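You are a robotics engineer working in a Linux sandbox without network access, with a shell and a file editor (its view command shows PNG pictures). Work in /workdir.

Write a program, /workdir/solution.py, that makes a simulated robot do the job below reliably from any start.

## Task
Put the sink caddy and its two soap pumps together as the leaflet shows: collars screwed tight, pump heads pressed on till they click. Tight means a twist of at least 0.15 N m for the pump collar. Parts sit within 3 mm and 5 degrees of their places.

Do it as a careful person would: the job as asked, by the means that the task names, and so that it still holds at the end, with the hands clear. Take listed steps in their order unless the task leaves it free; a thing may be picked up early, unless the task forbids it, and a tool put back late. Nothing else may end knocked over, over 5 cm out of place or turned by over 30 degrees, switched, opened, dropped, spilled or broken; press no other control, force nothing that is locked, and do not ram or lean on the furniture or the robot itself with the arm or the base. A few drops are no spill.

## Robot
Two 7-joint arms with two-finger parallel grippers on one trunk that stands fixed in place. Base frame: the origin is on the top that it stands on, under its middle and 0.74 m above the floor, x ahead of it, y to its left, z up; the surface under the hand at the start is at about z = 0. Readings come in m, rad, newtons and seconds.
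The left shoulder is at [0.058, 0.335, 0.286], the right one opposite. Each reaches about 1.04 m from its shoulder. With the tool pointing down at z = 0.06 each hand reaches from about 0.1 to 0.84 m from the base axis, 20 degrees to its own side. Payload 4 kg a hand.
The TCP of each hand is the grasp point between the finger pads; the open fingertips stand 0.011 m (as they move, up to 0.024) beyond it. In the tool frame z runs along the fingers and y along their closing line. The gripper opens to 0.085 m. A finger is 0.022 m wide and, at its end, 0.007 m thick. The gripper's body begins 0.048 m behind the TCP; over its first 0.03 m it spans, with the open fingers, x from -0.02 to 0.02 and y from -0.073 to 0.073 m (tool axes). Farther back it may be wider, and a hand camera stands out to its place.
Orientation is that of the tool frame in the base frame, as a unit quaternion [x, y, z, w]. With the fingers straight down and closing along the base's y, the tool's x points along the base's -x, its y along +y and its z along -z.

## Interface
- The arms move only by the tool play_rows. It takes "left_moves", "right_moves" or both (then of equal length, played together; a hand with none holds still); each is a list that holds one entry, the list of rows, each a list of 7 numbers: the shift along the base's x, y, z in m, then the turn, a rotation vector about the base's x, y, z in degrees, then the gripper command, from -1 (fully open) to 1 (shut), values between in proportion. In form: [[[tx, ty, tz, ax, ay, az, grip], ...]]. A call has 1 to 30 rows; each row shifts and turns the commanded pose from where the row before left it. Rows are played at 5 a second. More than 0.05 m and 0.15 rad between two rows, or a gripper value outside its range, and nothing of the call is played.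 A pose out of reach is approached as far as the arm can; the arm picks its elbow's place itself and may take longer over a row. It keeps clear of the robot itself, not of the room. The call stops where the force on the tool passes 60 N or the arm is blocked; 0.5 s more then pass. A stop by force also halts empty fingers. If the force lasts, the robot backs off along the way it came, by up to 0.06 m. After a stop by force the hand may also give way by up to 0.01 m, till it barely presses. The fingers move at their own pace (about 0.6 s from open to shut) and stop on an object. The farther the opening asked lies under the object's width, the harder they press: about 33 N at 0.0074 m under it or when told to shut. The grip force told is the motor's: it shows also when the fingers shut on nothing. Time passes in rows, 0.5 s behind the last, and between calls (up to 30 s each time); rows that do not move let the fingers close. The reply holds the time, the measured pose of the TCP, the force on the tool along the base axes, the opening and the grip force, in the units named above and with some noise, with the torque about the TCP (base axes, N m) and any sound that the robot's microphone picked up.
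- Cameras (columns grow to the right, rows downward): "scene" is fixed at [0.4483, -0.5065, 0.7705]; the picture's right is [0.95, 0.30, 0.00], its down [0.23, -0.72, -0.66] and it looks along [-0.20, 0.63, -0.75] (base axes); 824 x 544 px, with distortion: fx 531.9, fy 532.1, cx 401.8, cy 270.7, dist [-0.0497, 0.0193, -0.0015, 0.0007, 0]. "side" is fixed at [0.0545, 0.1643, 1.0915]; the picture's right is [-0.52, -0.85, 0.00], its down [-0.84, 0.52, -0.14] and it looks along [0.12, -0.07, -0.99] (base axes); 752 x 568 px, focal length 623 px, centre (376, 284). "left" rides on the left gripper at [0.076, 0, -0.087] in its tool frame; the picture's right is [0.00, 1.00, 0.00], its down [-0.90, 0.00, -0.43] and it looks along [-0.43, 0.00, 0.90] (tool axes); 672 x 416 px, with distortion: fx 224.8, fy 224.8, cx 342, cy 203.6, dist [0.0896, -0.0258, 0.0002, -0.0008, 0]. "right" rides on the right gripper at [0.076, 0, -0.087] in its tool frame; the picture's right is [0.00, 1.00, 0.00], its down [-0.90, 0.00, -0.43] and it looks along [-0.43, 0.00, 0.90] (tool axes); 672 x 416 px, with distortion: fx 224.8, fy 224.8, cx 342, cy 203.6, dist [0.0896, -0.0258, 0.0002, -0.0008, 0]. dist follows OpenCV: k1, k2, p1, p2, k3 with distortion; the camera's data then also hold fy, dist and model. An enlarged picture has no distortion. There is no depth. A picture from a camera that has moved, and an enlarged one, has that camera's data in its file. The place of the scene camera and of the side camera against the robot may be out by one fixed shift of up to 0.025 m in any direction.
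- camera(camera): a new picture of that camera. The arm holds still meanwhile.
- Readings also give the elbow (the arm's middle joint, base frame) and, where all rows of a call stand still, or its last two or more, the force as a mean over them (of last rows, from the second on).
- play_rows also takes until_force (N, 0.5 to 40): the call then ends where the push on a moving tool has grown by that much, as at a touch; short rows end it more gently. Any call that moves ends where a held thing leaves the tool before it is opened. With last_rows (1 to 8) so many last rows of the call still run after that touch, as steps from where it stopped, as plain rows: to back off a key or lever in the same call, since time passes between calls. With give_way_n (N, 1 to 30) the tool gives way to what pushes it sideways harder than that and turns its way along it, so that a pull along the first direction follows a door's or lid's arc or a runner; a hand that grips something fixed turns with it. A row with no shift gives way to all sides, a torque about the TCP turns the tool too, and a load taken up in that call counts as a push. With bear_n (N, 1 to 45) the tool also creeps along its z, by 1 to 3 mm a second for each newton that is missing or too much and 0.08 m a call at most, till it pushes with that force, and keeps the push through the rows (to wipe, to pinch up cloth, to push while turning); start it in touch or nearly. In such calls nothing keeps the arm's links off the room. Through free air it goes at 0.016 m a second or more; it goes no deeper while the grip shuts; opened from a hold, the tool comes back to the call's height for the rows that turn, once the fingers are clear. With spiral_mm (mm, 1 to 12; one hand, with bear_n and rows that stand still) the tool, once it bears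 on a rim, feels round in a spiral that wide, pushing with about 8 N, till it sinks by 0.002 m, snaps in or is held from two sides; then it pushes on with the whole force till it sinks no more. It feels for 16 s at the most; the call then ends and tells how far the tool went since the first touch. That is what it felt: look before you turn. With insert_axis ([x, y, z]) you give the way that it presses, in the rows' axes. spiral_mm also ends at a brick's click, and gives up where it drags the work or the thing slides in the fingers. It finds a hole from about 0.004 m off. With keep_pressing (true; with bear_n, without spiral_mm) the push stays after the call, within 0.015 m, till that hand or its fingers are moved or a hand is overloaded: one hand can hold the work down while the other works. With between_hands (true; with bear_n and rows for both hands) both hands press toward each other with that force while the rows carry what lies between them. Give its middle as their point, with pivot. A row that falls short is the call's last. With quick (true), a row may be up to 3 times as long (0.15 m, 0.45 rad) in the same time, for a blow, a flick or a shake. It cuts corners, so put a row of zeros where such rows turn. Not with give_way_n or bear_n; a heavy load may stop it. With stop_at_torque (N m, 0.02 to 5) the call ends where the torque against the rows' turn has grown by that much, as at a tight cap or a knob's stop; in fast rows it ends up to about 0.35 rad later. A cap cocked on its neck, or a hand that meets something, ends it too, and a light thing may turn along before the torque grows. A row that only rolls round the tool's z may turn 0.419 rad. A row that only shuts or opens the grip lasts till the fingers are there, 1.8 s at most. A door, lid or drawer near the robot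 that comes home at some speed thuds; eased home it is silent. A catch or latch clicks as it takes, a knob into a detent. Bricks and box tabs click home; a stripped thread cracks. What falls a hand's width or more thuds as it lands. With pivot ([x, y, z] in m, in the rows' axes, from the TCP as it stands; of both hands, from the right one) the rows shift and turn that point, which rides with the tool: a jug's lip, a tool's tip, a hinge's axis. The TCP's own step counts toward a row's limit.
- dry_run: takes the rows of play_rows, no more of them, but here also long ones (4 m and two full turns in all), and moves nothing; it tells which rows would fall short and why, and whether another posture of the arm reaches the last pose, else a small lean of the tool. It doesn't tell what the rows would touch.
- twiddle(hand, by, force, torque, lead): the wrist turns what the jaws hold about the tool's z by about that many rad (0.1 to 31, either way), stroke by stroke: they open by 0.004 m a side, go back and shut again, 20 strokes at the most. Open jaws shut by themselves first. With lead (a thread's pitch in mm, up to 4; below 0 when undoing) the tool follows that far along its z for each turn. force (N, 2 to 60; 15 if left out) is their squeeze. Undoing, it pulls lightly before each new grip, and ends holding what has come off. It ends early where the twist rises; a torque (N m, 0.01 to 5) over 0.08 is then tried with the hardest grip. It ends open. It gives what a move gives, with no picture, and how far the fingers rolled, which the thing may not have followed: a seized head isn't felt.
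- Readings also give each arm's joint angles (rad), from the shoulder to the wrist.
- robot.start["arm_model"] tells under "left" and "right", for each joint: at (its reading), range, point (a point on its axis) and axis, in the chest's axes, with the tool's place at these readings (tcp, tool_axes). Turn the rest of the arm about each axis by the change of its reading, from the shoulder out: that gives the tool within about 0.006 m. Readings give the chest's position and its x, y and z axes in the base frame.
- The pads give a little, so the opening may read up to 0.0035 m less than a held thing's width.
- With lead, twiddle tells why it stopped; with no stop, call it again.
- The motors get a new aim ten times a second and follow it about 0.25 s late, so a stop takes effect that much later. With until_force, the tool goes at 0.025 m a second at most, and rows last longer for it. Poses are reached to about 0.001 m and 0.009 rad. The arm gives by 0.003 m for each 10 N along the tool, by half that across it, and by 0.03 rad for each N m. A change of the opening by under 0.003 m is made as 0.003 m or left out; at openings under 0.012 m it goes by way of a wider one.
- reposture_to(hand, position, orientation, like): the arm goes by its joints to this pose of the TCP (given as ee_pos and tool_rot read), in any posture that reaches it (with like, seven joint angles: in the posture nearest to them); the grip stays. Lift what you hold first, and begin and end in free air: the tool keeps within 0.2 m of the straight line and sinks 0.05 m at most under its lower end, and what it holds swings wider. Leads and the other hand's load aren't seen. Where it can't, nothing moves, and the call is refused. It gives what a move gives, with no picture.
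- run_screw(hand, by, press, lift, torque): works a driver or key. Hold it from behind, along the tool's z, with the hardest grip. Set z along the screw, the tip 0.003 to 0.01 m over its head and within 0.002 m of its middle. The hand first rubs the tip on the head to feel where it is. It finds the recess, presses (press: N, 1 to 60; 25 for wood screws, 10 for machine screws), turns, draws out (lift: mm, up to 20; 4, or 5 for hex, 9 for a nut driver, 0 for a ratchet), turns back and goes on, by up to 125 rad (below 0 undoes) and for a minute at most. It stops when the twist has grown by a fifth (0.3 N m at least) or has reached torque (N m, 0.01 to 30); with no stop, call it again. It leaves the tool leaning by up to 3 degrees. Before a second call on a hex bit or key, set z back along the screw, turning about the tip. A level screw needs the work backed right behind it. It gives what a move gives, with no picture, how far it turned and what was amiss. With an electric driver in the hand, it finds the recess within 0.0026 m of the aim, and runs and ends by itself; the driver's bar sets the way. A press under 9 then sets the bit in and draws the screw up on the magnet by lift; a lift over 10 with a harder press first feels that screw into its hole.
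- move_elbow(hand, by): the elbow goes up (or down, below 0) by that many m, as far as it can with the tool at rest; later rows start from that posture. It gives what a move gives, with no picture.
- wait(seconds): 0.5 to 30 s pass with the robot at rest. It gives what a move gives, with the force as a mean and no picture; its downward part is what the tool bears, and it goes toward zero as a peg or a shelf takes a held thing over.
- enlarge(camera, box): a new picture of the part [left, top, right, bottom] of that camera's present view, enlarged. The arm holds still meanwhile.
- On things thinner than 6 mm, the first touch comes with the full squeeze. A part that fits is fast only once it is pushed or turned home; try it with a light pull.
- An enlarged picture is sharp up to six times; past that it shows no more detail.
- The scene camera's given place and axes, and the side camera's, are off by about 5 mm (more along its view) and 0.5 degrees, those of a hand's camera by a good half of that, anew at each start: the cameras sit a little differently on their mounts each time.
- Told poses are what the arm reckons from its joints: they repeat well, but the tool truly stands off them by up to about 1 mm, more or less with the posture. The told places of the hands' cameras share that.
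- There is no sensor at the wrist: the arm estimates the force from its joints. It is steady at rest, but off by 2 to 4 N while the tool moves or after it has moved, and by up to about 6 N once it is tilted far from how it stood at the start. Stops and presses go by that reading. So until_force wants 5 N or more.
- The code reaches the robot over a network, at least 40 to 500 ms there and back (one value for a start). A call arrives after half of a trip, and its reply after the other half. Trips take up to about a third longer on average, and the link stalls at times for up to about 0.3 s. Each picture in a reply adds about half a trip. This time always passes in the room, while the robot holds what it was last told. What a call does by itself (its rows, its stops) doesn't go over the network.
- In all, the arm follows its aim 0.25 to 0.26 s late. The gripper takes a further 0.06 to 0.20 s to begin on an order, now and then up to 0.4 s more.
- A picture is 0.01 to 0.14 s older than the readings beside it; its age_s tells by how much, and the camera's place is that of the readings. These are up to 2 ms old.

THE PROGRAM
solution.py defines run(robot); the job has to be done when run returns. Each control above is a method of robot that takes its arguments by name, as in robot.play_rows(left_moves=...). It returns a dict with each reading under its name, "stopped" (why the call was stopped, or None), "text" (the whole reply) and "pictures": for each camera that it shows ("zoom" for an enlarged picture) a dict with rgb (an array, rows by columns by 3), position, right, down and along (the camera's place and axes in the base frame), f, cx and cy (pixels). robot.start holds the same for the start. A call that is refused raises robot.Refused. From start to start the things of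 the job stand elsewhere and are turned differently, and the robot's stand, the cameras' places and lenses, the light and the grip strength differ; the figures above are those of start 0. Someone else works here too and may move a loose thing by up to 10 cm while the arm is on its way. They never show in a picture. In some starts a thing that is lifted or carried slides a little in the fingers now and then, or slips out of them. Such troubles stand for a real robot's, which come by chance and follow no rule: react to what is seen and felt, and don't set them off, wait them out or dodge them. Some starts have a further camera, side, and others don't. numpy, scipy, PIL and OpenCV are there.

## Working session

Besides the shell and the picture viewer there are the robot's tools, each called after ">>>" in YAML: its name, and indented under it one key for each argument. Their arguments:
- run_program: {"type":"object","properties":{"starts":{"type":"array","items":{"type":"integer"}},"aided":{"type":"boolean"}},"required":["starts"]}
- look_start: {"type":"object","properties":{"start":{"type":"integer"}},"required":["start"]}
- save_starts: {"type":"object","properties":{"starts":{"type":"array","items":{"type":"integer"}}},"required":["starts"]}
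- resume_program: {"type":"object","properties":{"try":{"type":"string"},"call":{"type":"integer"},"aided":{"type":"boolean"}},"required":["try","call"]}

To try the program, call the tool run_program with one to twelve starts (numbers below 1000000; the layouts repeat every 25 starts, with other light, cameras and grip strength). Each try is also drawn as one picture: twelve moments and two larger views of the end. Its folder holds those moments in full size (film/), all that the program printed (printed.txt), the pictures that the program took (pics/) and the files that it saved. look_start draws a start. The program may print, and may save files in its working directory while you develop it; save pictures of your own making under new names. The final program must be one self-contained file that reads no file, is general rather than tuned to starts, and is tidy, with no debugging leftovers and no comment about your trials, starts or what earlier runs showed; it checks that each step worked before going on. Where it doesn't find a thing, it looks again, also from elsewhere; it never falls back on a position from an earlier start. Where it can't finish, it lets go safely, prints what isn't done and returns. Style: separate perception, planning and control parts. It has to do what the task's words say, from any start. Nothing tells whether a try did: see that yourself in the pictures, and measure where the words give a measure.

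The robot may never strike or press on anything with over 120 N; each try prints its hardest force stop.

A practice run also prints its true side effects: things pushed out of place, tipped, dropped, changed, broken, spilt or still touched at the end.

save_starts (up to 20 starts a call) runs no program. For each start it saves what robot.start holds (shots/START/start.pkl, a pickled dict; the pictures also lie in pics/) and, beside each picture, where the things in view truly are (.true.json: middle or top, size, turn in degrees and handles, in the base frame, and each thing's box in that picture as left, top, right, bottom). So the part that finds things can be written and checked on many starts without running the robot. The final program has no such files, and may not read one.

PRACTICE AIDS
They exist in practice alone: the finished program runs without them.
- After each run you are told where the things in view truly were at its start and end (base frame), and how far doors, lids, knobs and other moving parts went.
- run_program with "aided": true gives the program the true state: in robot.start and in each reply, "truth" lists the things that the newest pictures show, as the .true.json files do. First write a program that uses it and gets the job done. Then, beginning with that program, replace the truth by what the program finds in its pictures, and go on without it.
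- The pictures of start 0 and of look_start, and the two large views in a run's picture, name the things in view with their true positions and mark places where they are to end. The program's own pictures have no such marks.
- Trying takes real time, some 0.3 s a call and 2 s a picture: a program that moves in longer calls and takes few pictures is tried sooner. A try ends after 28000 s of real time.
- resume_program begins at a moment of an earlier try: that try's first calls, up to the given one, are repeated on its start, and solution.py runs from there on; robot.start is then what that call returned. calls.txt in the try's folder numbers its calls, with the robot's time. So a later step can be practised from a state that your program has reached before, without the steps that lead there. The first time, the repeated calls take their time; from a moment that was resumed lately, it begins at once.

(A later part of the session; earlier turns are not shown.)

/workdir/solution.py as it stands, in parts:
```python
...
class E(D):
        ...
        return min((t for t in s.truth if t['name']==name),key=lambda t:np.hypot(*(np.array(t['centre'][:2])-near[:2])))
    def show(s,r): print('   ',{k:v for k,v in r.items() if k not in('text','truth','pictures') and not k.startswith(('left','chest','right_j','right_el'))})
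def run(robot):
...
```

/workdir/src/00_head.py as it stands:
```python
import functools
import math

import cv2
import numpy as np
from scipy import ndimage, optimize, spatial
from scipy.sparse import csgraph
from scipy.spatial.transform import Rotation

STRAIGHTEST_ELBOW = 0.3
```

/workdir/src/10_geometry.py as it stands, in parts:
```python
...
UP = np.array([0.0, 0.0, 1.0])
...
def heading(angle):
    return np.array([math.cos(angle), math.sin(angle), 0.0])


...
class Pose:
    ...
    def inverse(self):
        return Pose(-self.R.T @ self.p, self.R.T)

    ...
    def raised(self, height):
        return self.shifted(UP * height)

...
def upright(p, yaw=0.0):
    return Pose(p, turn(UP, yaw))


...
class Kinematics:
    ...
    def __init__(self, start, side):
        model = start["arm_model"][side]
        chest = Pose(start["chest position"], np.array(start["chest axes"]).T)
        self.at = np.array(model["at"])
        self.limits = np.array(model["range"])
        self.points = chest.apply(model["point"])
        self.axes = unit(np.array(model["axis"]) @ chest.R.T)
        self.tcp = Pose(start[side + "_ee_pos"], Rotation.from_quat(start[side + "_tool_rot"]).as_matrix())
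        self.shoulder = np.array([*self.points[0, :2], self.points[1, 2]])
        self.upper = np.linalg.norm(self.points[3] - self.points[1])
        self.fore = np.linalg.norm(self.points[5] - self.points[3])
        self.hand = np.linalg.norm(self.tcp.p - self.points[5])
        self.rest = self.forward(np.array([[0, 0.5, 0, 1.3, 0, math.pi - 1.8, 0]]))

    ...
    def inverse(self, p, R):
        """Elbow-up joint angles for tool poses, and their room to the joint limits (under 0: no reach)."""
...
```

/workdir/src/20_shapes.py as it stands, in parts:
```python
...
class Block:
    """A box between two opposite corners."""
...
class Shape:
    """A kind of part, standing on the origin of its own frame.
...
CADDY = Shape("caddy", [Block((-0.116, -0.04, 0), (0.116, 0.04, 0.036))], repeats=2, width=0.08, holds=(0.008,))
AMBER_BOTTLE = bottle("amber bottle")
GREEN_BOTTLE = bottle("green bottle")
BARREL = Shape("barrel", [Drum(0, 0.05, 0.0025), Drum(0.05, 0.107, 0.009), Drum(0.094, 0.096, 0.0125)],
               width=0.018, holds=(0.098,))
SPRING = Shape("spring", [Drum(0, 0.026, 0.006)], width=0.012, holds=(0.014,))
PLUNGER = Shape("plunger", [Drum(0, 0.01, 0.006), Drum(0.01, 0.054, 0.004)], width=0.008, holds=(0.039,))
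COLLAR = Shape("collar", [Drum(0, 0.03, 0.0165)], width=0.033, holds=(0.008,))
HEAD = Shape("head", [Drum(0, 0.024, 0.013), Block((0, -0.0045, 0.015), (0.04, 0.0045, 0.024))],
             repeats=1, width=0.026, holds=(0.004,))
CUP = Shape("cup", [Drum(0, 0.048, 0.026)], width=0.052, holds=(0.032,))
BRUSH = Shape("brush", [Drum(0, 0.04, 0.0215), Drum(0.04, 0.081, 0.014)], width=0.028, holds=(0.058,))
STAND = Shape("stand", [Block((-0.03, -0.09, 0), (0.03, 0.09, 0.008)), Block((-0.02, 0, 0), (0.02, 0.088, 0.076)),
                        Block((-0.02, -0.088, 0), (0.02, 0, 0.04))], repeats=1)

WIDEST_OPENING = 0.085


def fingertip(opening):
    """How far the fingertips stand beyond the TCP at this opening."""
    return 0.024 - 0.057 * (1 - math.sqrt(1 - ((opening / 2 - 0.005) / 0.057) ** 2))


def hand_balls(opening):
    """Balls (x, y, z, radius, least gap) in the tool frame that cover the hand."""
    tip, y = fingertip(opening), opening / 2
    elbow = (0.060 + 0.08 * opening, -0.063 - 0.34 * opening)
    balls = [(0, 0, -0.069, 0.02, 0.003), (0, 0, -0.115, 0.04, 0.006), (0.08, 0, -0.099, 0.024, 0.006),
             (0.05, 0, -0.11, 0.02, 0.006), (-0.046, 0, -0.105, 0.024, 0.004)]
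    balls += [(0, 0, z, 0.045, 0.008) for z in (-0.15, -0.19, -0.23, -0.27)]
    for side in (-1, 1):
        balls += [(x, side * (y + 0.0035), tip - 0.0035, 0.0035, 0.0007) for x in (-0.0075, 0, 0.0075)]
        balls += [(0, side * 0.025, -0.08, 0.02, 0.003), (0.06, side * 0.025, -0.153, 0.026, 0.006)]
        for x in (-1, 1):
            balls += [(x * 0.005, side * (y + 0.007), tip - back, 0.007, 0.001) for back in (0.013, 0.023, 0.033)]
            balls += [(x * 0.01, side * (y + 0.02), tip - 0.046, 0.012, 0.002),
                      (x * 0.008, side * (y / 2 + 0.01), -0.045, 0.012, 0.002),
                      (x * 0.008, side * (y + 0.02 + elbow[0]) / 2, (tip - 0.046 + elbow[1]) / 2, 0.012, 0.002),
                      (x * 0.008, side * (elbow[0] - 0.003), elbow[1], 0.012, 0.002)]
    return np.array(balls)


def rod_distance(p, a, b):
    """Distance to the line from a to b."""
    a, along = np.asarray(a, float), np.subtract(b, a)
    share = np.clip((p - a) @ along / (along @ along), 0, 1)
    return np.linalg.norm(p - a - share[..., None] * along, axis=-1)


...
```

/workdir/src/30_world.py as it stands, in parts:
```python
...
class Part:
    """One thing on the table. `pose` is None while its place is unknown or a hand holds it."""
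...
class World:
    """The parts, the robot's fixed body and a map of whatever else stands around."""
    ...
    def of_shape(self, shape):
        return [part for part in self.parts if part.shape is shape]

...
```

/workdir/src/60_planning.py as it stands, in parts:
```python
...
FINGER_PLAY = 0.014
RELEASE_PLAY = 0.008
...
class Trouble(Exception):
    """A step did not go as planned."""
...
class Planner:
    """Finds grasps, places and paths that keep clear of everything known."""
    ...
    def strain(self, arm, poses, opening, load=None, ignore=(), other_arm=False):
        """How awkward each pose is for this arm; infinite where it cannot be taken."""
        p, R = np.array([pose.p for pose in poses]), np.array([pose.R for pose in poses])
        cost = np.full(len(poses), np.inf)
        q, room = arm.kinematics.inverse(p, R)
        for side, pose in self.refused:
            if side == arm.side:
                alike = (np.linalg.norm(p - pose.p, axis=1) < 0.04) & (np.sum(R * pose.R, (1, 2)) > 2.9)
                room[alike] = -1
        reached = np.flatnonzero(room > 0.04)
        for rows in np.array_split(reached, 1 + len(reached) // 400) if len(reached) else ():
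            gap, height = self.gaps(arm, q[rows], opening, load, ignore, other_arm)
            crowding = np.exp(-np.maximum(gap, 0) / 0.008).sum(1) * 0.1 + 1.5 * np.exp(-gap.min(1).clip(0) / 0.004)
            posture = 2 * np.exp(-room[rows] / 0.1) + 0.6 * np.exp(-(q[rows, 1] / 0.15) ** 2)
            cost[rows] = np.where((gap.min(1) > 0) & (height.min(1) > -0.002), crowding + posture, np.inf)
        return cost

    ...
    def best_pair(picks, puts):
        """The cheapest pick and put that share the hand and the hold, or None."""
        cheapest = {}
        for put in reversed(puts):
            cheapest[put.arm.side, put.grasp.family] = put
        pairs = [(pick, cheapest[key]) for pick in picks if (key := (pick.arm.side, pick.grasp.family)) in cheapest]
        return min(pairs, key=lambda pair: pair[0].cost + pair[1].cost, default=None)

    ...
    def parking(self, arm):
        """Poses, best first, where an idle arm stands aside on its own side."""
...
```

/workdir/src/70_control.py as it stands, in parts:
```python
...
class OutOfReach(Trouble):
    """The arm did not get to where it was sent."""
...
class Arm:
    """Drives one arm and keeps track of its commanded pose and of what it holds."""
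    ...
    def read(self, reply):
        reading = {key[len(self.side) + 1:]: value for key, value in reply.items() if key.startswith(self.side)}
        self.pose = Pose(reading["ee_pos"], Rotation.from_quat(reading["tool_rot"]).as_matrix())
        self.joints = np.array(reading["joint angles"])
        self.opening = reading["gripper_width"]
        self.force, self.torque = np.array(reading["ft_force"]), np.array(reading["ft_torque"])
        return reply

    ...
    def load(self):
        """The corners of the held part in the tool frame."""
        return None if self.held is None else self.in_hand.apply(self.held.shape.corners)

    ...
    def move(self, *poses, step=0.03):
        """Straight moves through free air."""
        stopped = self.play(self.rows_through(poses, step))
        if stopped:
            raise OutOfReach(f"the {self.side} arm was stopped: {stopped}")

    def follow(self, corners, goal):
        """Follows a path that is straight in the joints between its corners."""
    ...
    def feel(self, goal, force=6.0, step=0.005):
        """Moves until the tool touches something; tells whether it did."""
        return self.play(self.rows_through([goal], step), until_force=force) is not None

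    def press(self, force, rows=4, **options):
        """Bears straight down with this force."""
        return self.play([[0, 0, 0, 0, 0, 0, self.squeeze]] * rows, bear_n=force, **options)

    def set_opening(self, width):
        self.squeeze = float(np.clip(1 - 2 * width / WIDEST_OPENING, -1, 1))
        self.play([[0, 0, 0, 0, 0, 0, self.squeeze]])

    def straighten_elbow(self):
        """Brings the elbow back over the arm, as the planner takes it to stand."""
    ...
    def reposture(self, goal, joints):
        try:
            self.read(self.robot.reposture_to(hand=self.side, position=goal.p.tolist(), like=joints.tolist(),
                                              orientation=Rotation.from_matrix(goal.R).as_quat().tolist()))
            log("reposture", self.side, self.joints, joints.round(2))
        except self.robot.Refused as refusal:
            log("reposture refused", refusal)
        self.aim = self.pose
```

View /workdir/tmp/a.png

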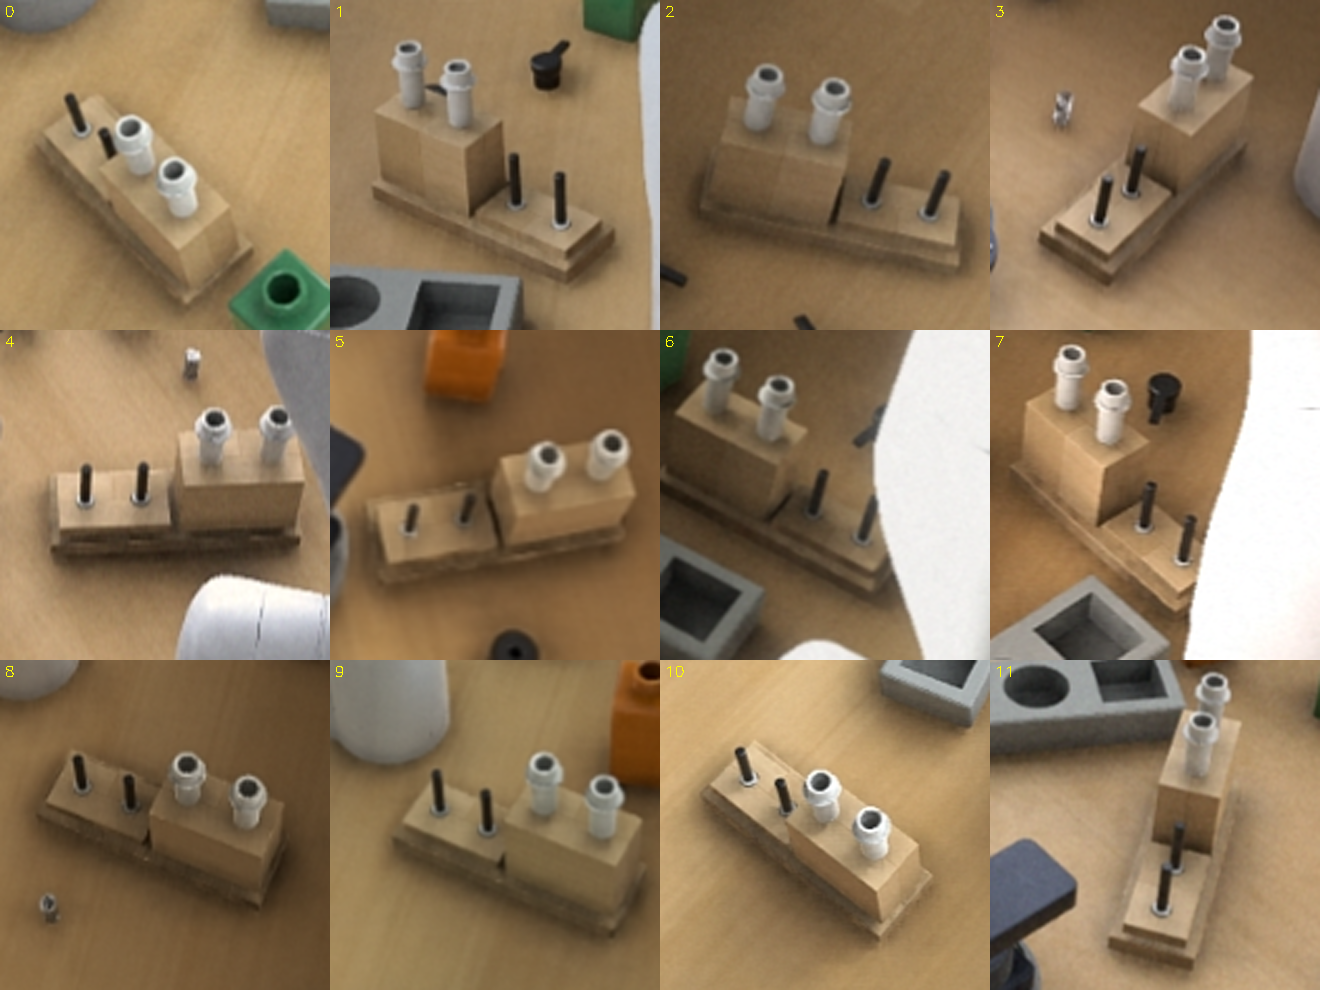

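```bash
cd /workdir && python3 - <<'E'
import re
s=open('src/20_shapes.py').read()
s=re.sub(r'STAND = Shape.*?repeats=1\)\n','''STAND = Shape("stand", [Block((-0.09, -0.03, 0), (0.09, 0.03, 0.01)), Block((0, -0.023, 0), (0.09, 0.023, 0.076)),
                        Block((-0.085, -0.02, 0), (0, 0.02, 0.024))], repeats=1)
''',s,flags=re.S)
open('src/20_shapes.py','w').write(s)
E
mkdir -p dev && cat > dev/log.py <<'E'

import time as _time
_T0 = _time.time()
np.set_printoptions(precision=4, suppress=True, linewidth=200)
def log(*a):
    with open("log.txt", "a") as f:
        print("%5.0f %4.0f" % (_time.time() - _T0, _time.process_time()), *a, file=f)
E
cat > dev/truth.py <<'E'

NAMES = {"sink caddy": CADDY, "amber soap bottle": AMBER_BOTTLE, "green soap bottle": GREEN_BOTTLE, "pump barrel": BARREL,
         "pump spring": SPRING, "pump plunger": PLUNGER, "pump collar": COLLAR, "pump head": HEAD, "brush cup": CUP, "pot brush": BRUSH}
def truth_pose(t):
    shape = NAMES[t["name"]]; yaw = math.radians(t["yaw"]); p = np.array([*t["centre"][:2], t["foot_top_z"][0]])
    if shape is HEAD:
        yaw -= math.pi / 2; p = p - heading(yaw) * 0.0135
    return upright(p, yaw)
class TruthRoom:
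    def __init__(s, boxes, wall): s.boxes, s.wall = boxes, wall
    def distance(s, p):
        d = [s.wall[1] - p @ heading(s.wall[0])]
        for pose, half in s.boxes:
            q = (p - pose.p) @ pose.R
            d.append(np.maximum(Block([-half[0], -half[1], 0], [half[0], half[1], half[2]]).distance(q), 0))
        return np.minimum.reduce(d)
E
cat > dev/job1.py <<'E'

import json, glob, os, pickle, re
class Job:
    def __init__(s, robot):
        s.robot = robot
        k = int(re.search(r"start(\d+)", os.getcwd()).group(1)) % 25
        if "arm_model" not in robot.start:
            st = pickle.load(open(f"/workdir/shots/{k}/start.pkl", "rb")); real = robot.start
            class R: start = st
            s.arms = [Arm(R, side) for side in ("left", "right")]
            for a in s.arms: a.robot = robot; a.read(real); a.aim = a.pose; a.squeeze = 1 - 2 * a.opening / 0.085
        else:
            s.arms = [Arm(robot, side) for side in ("left", "right")]
        th = {}
        for f in glob.glob(f"/workdir/shots/{k}/pics/*.true.json"):
            for t in json.load(open(f))["things"]: th[t["name"], tuple(t["centre"])] = t
        boxes = [(upright([*t["centre"][:2], 0], math.radians(t["yaw"] + 90)), (0.097, 0.21, 0.265)) for t in th.values() if t["name"] == "leaflet"]
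        if k == 0: boxes = [(upright([0.58, 0.45, 0], 0), (0.097, 0.43, 0.265))]
        s.world = World([a.kinematics.shoulder for a in s.arms], TruthRoom(boxes, (0 if k not in (3, 5) else -0.9, 0.72)))
        s.world.parts = [Part(NAMES[t["name"]], truth_pose(t)) for _, t in sorted(th.items()) if t["name"] in NAMES]
        b = np.mean([p.pose.p for p in s.world.of_shape(BARREL)], 0); g = np.mean([p.pose.p for p in s.world.of_shape(PLUNGER)], 0)
        s.world.parts.append(Part(STAND, upright((b + g) / 2 * [1, 1, 0], math.atan2(*(b - g)[1::-1]))))
        s.planner = Planner(s.world, s.arms); s.active = None
        s.caddy = s.world.of_shape(CADDY)[0]
        s.scene = pickle.load(open(f"/workdir/shots/{k}/start.pkl", "rb"))["pictures"]["scene"] if "scene" not in robot.start.get("pictures", {}) else robot.start["pictures"]["scene"]
    def spy(s, P, half=0.05):
        c = s.scene; q = np.array([c["right"], c["down"], c["along"]]) @ (np.array(P) - c["position"]); u, v = c["cx"] + c["f"] * q[0] / q[2], c["cy"] + c["f"] * q[1] / q[2]; h = half / q[2] * c["f"]
        try: r = s.robot.enlarge(camera="scene", box=[int(u - h * 1.5), int(v - h), int(u + h * 1.5), int(v + h)])
        except s.robot.Refused: return
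        s.tell(r, P)
    def tell(s, r, P):
        log("  truth", [(t["name"][-7:], t["centre"], t["foot_top_z"], t["yaw"], t["tilt"]) for t in r.get("truth", []) if np.hypot(*(t["centre"][:2] - P[:2])) < 0.03])
    def look(s, arm, part):
        r = s.robot.camera(camera=arm.side)
        ts = [t for t in r["truth"] if NAMES.get(t["name"]) is part.shape]
        if not ts: log("not in view", part.shape.name); return
        t = min(ts, key=lambda t: np.linalg.norm(truth_pose(t).p - part.pose.p)); new = truth_pose(t)
        moved = np.linalg.norm(new.p - part.pose.p)
        if moved > 0.12: log("not in view (far)", part.shape.name); return
        if moved > 0.003: log("MOVED", part.shape.name, part.pose.p, t)
        if not part.shape.repeats: new = upright(new.p, part.pose.yaw)
        part.pose = new
        if moved > 0.01: raise Trouble("moved")
    def use(s, arm):
        other = s.planner.other(arm)
        if s.active is not arm:
            for pose in s.planner.parking(other):
                try: s.travel(other, pose); break
                except OutOfReach as e: log("park", e)
            s.active = arm
    def travel(s, arm, goal):
        arm.straighten_elbow()
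        route = s.planner.route(arm, goal)
        if route is None:
            s.planner.refused.append((arm.side, goal)); raise OutOfReach("no route")
        try: arm.follow(route, goal)
        except OutOfReach:
            log("short", arm.pose.p, goal.p, arm.joints); s.planner.refused.append((arm.side, goal)); raise
        log("travel", arm.side, len(route), goal.p, "dq", np.abs(arm.joints - route[-1]).max().round(2))
    def docks(s, part, pose, play, **k):
        return sorted([d for a in s.arms for d in s.planner.docks(a, part, pose, play, **k)], key=lambda d: d.cost)
    def take(s, part, dock):
        arm = dock.arm; s.use(arm)
        arm.set_opening(part.shape.width + FINGER_PLAY)
        s.travel(arm, dock.hover)
        old = part.pose; s.look(arm, part)
        way = [part.pose @ old.inverse() @ w for w in dock.way]
        arm.move(way[1].raised(0.02) if dock.way[1].p[0] == dock.way[2].p[0] else way[1], step=0.025)
        if arm.feel(way[0], 8, 0.008): log("touched on descent", arm.pose.p, way[0].p, arm.force); arm.move(way[0])
        arm.set_opening(0)
        log("grip", part.shape.name, arm.opening, arm.force)
        if abs(arm.opening - part.shape.width) > 0.004:
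            arm.set_opening(part.shape.width + FINGER_PLAY); arm.move(way[1], way[2]); raise Trouble("missed")
        arm.held, arm.in_hand, part.pose = part, dock.grasp.tool.inverse(), None
        arm.move(way[1], step=0.012); arm.move(way[2])
    def put(s, dock, mouth, entry):
        arm = dock.arm; part = arm.held
        arm.in_hand = dock.grasp.tool.inverse()
        s.travel(arm, dock.hover)
        r = s.robot.camera(camera=arm.side); s.tell(r, dock.way[0].p); log("  expected", (arm.pose @ arm.in_hand).p)
        goal = dock.way[0]
        arm.move(goal.raised(entry + 0.008), step=0.02)
        hit = arm.feel(goal.raised(-0.002))
        log("feel", hit, "short by", (arm.pose.p - goal.p), arm.force)
        return hit
    def release(s, dock):
        arm = dock.arm; part = arm.held
        part.pose, arm.held = arm.pose @ arm.in_hand, None
        arm.set_opening(part.shape.width + RELEASE_PLAY)
        arm.move(arm.aim.raised(0.02), step=0.01); arm.move(dock.hover)
        s.tell(s.robot.camera(camera=arm.side), part.pose.p); s.spy(part.middle)
    def fetch(s, part, seat, mouth, ignore=(), depth=0.01):
        for attempt in range(4):
            picks = s.docks(part, part.pose, FINGER_PLAY, depth={BARREL: 0.065, PLUNGER: 0.02}.get(part.shape, 0.01))
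            puts = s.docks(part, seat, RELEASE_PLAY, depth=mouth - seat.p[2] + 0.01, mouth=mouth, ignore=ignore)
            pair = s.planner.best_pair(picks, puts)
            log("plan", part.shape.name, len(picks), len(puts), pair and [(d.arm.side, round(d.grasp.pitch, 2), round(d.grasp.side, 2), round(d.cost, 2)) for d in pair])
            if not pair: raise Trouble("no plan")
            try: s.take(part, pair[0]); return pair[1]
            except Slipped: raise
            except Trouble as e: log("retry", e)
        raise Trouble("gave up")
    def seat(s, k, z, yaw=0):
        return s.caddy.pose @ upright([k * 0.077, 0, z], yaw)
    def nearest(s, shape):
        return min((p for p in s.world.of_shape(shape) if not p.fitted), key=lambda p: -p.pose.p[0])
    def step(s, shape, k, z, mouth, yaw=0, spiral=True):
        part = s.nearest(shape); seat = s.seat(k, z, yaw)
        dock = s.fetch(part, seat, mouth)
        hit = s.put(dock, mouth, mouth - z)
        arm = dock.arm
        if hit and spiral and arm.pose.p[2] - dock.way[0].p[2] > max(0.004, mouth - z - 0.005):
            s.spy(seat.p + UP * (mouth - z))
            log("spiral", arm.press(8, rows=2, spiral_mm=3), arm.pose.p - dock.way[0].p, arm.force)
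        return part, dock
E
cat > dev/m1.py <<'E'
def run(robot):
    j = Job(robot)
    for shape, k, z, mouth in [(AMBER_BOTTLE, -1, 0.008, 0.036), (GREEN_BOTTLE, 1, 0.008, 0.036), (BARREL, -1, 0.018, 0.112), (BARREL, 1, 0.018, 0.112),
                               (SPRING, -1, 0.114, 0.125), (SPRING, 1, 0.114, 0.125), (PLUNGER, -1, 0.09, 0.125), (PLUNGER, 1, 0.09, 0.125)]:
        try:
            part, dock = j.step(shape, k, z, mouth)
            j.release(dock); part.fitted = True
            if shape is SPRING: part.pose = j.seat(k, 0.08)
        except Trouble as e:
            log("TROUBLE", repr(e)); j.robot.wait(seconds=2); log([t for t in j.robot.camera(camera="side" if "side" in robot.start["pictures"] else "scene")["truth"] if NAMES.get(t["name"]) is shape]); return
E
cat > mk.sh <<'E'
#!/bin/bash
cat src/00_head.py dev/log.py src/10_geometry.py src/20_shapes.py src/30_world.py src/60_planning.py src/70_control.py dev/truth.py dev/job1.py "$1" > solution.py
E
./mk.sh dev/m1.py && mkdir -p tmp/start0 && cd tmp/start0 && python3 - <<'E'
import sys,pickle,time
sys.path.insert(0,'/workdir')
from solution import *
class R: start=pickle.load(open('/workdir/shots/0/start.pkl','rb'))
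j=Job(R)
for shape,k,z,mouth in [(AMBER_BOTTLE, -1, 0.008, 0.036), (GREEN_BOTTLE, 1, 0.008, 0.036), (BARREL, -1, 0.018, 0.112), (BARREL, 1, 0.018, 0.112),(SPRING, -1, 0.114, 0.125), (SPRING, 1, 0.114, 0.125), (PLUNGER, -1, 0.09, 0.125), (PLUNGER, 1, 0.09, 0.125),(COLLAR,-1,0.111,0.15),(COLLAR,1,0.111,0.15),(HEAD,-1,0.14,0.15),(HEAD,1,0.14,0.15),(CUP,0,0.008,0.036),(BRUSH,0,0.01,0.056)]:
    t=time.time(); part=j.nearest(shape); seat=j.seat(k,z,-math.pi/2)
    picks = j.docks(part, part.pose, FINGER_PLAY, depth={BARREL: 0.065, PLUNGER: 0.02}.get(part.shape, 0.01))
    puts = j.docks(part, seat, RELEASE_PLAY, depth=mouth - seat.p[2] + 0.01, mouth=mouth)
    pair=j.planner.best_pair(picks,puts)
    print(part.shape.name, len(picks), len(puts), pair and [(d.arm.side, round(d.grasp.pitch, 2), round(d.grasp.side, 2), round(d.cost, 2)) for d in pair],round(time.time()-t,2))
    part.pose=seat; part.fitted=True
for a in j.arms:
    t=time.time();p=j.planner.parking(a); r=j.planner.route(a,p[0]); print(p[0].p,len(r),time.time()-t)
E
```

```text
amber bottle 60 152 [('right', np.float64(0.0), np.float64(1.57), np.float64(0.58)), ('right', np.float64(0.0), np.float64(1.57), np.float64(0.61))] 0.26
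green bottle 106 128 [('left', np.float64(0.0), np.float64(0.0), np.float64(0.59)), ('left', np.float64(0.0), np.float64(1.57), np.float64(0.86))] 0.28
barrel 459 459 [('left', np.float64(0.0), np.float64(3.14), np.float64(0.61)), ('left', np.float64(0.0), np.float64(2.09), np.float64(1.52))] 0.88
barrel 446 514 [('left', np.float64(0.26), np.float64(4.19), np.float64(0.9)), ('left', np.float64(0.26), np.float64(3.4), np.float64(1.59))] 0.89
spring 389 483 [('left', np.float64(0.0), np.float64(4.97), np.float64(0.62)), ('left', np.float64(0.0), np.float64(2.09), np.float64(1.61))] 0.81
spring 99 546 [('right', np.float64(0.26), np.float64(2.36), np.float64(0.93)), ('right', np.float64(0.26), np.float64(0.52), np.float64(1.63))] 0.66
plunger 102 273 [('left', np.float64(0.0), np.float64(3.14), np.float64(0.91)), ('left', np.float64(0.0), np.float64(2.09), np.float64(2.59))] 0.59
plunger 262 305 [('left', np.float64(0.0), np.float64(3.14), np.float64(0.61)), ('left', np.float64(0.0), np.float64(6.02), np.float64(2.92))] 0.75
collar 129 459 [('right', np.float64(0.0), np.float64(2.09), np.float64(0.61)), ('right', np.float64(0.0), np.float64(0.79), np.float64(1.0))] 0.61
collar 45 527 [('right', np.float64(0.26), np.float64(4.71), np.float64(1.03)), ('right', np.float64(0.26), np.float64(0.52), np.float64(1.27))] 0.6
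head 0 145 None 0.18
head 40 133 [('left', np.float64(0.0), np.float64(5.76), np.float64(0.95)), ('left', np.float64(0.0), np.float64(5.76), np.float64(1.91))] 0.23
cup 100 0 None 0.19
brush 233 53 [('left', np.float64(0.0), np.float64(1.05), np.float64(0.82)), ('left', np.float64(0.0), np.float64(2.36), np.float64(1.09))] 0.36
[0.0602 0.55   0.33  ] 2 0.011479616165161133
[ 0.06 -0.55  0.33] 2 0.014499664306640625
```

```bash
cd /workdir && python3 - <<'E'
s=open('src/60_planning.py').read()
s=s.replace('''            crowding = np.exp(-np.maximum(gap, 0) / 0.008).sum(1) * 0.1 + 1.5 * np.exp(-gap.min(1).clip(0) / 0.004)
''','''            near = np.exp(-np.maximum(gap, 0) / 0.006)
            crowding = 0.03 * near.sum(1) + 0.4 * near[:, :FINGERTIP_BALLS].max(1) + 2 * near[:, FINGERTIP_BALLS:].max(1)
''')
open('src/60_planning.py','w').write(s)
s=open('src/20_shapes.py').read()
a=s.index('def hand_balls'); b=s.index('def rod_distance')
s=s[:a]+'''def hand_balls(opening):
    """Balls (x, y, z, radius, least gap) in the tool frame that cover the hand, the fingertips first."""
    tip, y = fingertip(opening), opening / 2
    elbow = (0.060 + 0.08 * opening, -0.063 - 0.34 * opening)
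    ends, balls = [], [(0, 0, -0.069, 0.02, 0.003), (0, 0, -0.115, 0.04, 0.006), (0.08, 0, -0.099, 0.024, 0.006),
                       (0.05, 0, -0.11, 0.02, 0.006), (-0.046, 0, -0.105, 0.024, 0.004)]
    balls += [(0, 0, z, 0.045, 0.008) for z in (-0.15, -0.19, -0.23, -0.27)]
    for side in (-1, 1):
        ends += [(x, side * (y + 0.0035), tip - 0.0035, 0.0035, 0.0007) for x in (-0.0075, 0, 0.0075)]
        balls += [(0, side * 0.025, -0.08, 0.02, 0.003), (0.06, side * 0.025, -0.153, 0.026, 0.006)]
        for x in (-1, 1):
            ends += [(x * 0.005, side * (y + 0.007), tip - 0.013, 0.007, 0.001)]
            balls += [(x * 0.005, side * (y + 0.007), tip - back, 0.007, 0.001) for back in (0.023, 0.033)]
            balls += [(x * 0.01, side * (y + 0.02), tip - 0.046, 0.012, 0.002),
                      (x * 0.008, side * (y / 2 + 0.01), -0.045, 0.012, 0.002),
                      (x * 0.008, side * (y + 0.02 + elbow[0]) / 2, (tip - 0.046 + elbow[1]) / 2, 0.012, 0.002),
                      (x * 0.008, side * (elbow[0] - 0.003), elbow[1], 0.012, 0.002)]
    return np.array(ends + balls)


'''+s[b:]
s=s.replace("WIDEST_OPENING = 0.085\n","WIDEST_OPENING = 0.085\nFINGERTIP_BALLS = 10\n")
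open('src/20_shapes.py','w').write(s)
E
./mk.sh dev/m1.py
```

```text
(no output)
```

>>> run_program:
  starts: [25,50,75]
  aided: true

```text
start 25: the program ran to its end; ended at 128 s after 62 calls; force stops 0; side effects: none; picture: runs/010_start25/film.png
truly, at the start (base frame, m): sink caddy middle [0.3, 0.078, 0.018], turned -168.0 degrees; amber soap bottle middle [0.216, 0.221, 0.052], turned -105.0 degrees; pump barrel middle [0.224, -0.187, 0.072], turned 153.0 degrees; pump spring middle [0.14, 0.229, 0.013], turned -145.0 degrees; pump plunger middle [0.144, -0.147, 0.041], turned 153.0 degrees; green soap bottle middle [0.311, -0.231, 0.052], turned -24.0 degrees; pump barrel middle [0.185, -0.168, 0.072], turned 153.0 degrees; pump spring middle [0.415, -0.238, 0.013], turned 7.0 degrees; pump plunger middle [0.108, -0.129, 0.041], turned 153.0 degrees; brush cup middle [0.206, 0.382, 0.024], turned 62.0 degrees; pot brush middle [0.374, 0.276, 0.041], turned 76.0 degrees; pump collar middle [0.296, 0.287, 0.015], turned 55.0 degrees; pump head middle [0.368, 0.349, 0.012], turned -153.0 degrees; pump collar middle [0.098, 0.074, 0.015], turned -171.0 degrees; pump head middle [0.492, -0.011, 0.012], turned -60.0 degrees; thumb nut middle [0.385, 0.546, 0.008], turned 180.0 degrees
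truly, at the end (base frame, m): sink caddy middle [0.3, 0.078, 0.018], turned -168.0 degrees; amber soap bottle middle [0.375, 0.094, 0.06], turned 12.0 degrees; pump barrel middle [0.375, 0.094, 0.072], turned 132.0 degrees; pump spring middle [0.14, 0.229, 0.013], turned -145.0 degrees; pump plunger middle [0.144, -0.147, 0.041], turned 153.0 degrees; green soap bottle middle [0.236, 0.064, 0.074], turned 12.0 degrees; pump barrel middle [0.185, -0.168, 0.072], turned 153.0 degrees; pump spring middle [0.415, -0.238, 0.013], turned 7.0 degrees; pump plunger middle [0.108, -0.129, 0.041], turned 153.0 degrees; brush cup middle [0.206, 0.382, 0.024], turned 62.0 degrees; pot brush middle [0.374, 0.276, 0.041], turned 76.0 degrees; pump collar middle [0.296, 0.287, 0.015], turned 55.0 degrees; pump head middle [0.368, 0.349, 0.012], turned -153.0 degrees; pump collar middle [0.098, 0.074, 0.015], turned -171.0 degrees; pump head middle [0.492, -0.011, 0.012], turned -60.0 degrees; leaflet middle [0.601, 0.266, 0.133], turned -86.0 degrees

start 50: the program ran to its end; ended at 83 s after 45 calls; force stops 0; side effects: none; picture: runs/010_start50/film.png
truly, at the start (base frame, m): sink caddy middle [0.3, 0.078, 0.018], turned -168.0 degrees; amber soap bottle middle [0.216, 0.221, 0.052], turned -105.0 degrees; pump barrel middle [0.224, -0.187, 0.072], turned 153.0 degrees; pump spring middle [0.14, 0.229, 0.013], turned -145.0 degrees; pump plunger middle [0.144, -0.147, 0.041], turned 153.0 degrees; green soap bottle middle [0.311, -0.231, 0.052], turned -24.0 degrees; pump barrel middle [0.185, -0.168, 0.072], turned 153.0 degrees; pump spring middle [0.415, -0.238, 0.013], turned 7.0 degrees; pump plunger middle [0.108, -0.129, 0.041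], turned 153.0 degrees; brush cup middle [0.206, 0.382, 0.024], turned 62.0 degrees; pot brush middle [0.374, 0.276, 0.041], turned 76.0 degrees; pump collar middle [0.296, 0.287, 0.015], turned 55.0 degrees; pump head middle [0.368, 0.349, 0.012], turned -153.0 degrees; pump collar middle [0.098, 0.074, 0.015], turned -171.0 degrees; pump head middle [0.492, -0.011, 0.012], turned -60.0 degrees; thumb nut middle [0.385, 0.608, 0.008], turned 180.0 degrees
truly, at the end (base frame, m): sink caddy middle [0.3, 0.078, 0.018], turned -168.0 degrees; amber soap bottle middle [0.376, 0.093, 0.06], turned 12.0 degrees; pump barrel middle [0.224, -0.187, 0.072], turned 153.0 degrees; pump spring middle [0.14, 0.229, 0.013], turned -145.0 degrees; pump plunger middle [0.144, -0.147, 0.041], turned 153.0 degrees; green soap bottle middle [0.225, 0.062, 0.06], turned -78.0 degrees; pump barrel middle [0.185, -0.168, 0.072], turned 153.0 degrees; pump spring middle [0.415, -0.238, 0.013], turned 7.0 degrees; pump plunger middle [0.108, -0.129, 0.041], turned 153.0 degrees; brush cup middle [0.206, 0.382, 0.024], turned 62.0 degrees; pot brush middle [0.374, 0.276, 0.041], turned 76.0 degrees; pump collar middle [0.296, 0.287, 0.015], turned 55.0 degrees; pump head middle [0.368, 0.349, 0.012], turned -153.0 degrees; pump collar middle [0.098, 0.074, 0.015], turned -171.0 degrees; pump head middle [0.492, -0.011, 0.012], turned -60.0 degrees; drip stand middle [0.165, -0.158, 0.038], turned -117.0 degrees

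start 75: the program ran to its end; ended at 319 s after 170 calls; force stops 0; side effects: none; picture: runs/010_start75/film.png
truly, at the start (base frame, m): sink caddy middle [0.3, 0.078, 0.018], turned -168.0 degrees; amber soap bottle middle [0.216, 0.221, 0.052], turned -105.0 degrees; pump barrel middle [0.224, -0.188, 0.072], turned 153.0 degrees; pump spring middle [0.14, 0.229, 0.013], turned -145.0 degrees; pump plunger middle [0.143, -0.147, 0.041], turned 153.0 degrees; green soap bottle middle [0.311, -0.231, 0.052], turned -24.0 degrees; pump barrel middle [0.184, -0.168, 0.072], turned 153.0 degrees; pump spring middle [0.415, -0.238, 0.013], turned 7.0 degrees; pump plunger middle [0.108, -0.129, 0.041], turned 153.0 degrees; brush cup middle [0.207, 0.382, 0.024], turned 62.0 degrees; pot brush middle [0.374, 0.276, 0.041], turned 76.0 degrees; pump collar middle [0.296, 0.287, 0.015], turned 55.0 degrees; pump head middle [0.368, 0.349, 0.012], turned -153.0 degrees; pump collar middle [0.098, 0.074, 0.015], turned -171.0 degrees; pump head middle [0.492, -0.011, 0.012], turned -60.0 degrees; thumb nut middle [0.385, 0.608, 0.008], turned 180.0 degrees
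truly, at the end (base frame, m): sink caddy middle [0.3, 0.078, 0.018], turned -168.0 degrees; amber soap bottle middle [0.375, 0.093, 0.06], turned 12.0 degrees; pump barrel middle [0.376, 0.093, 0.072], turned 58.0 degrees; pump spring middle [0.224, 0.064, 0.095], turned 8.0 degrees; pump plunger middle [0.376, 0.093, 0.135], turned 27.0 degrees; green soap bottle middle [0.226, 0.063, 0.06], turned 13.0 degrees; pump barrel middle [0.224, 0.063, 0.072], turned 13.0 degrees; pump spring middle [0.376, 0.093, 0.095], turned -4.0 degrees; pump plunger middle [0.316, 0.078, 0.029], turned 74.0 degrees; brush cup middle [0.207, 0.382, 0.024], turned 62.0 degrees; pot brush middle [0.374, 0.276, 0.041], turned 76.0 degrees; pump collar middle [0.296, 0.287, 0.015], turned 55.0 degrees; pump head middle [0.368, 0.349, 0.012], turned -153.0 degrees; pump collar middle [0.098, 0.074, 0.015], turned -171.0 degrees; pump head middle [0.492, -0.011, 0.012], turned -60.0 degrees; drip stand middle [0.165, -0.158, 0.038], turned -117.0 degrees
```

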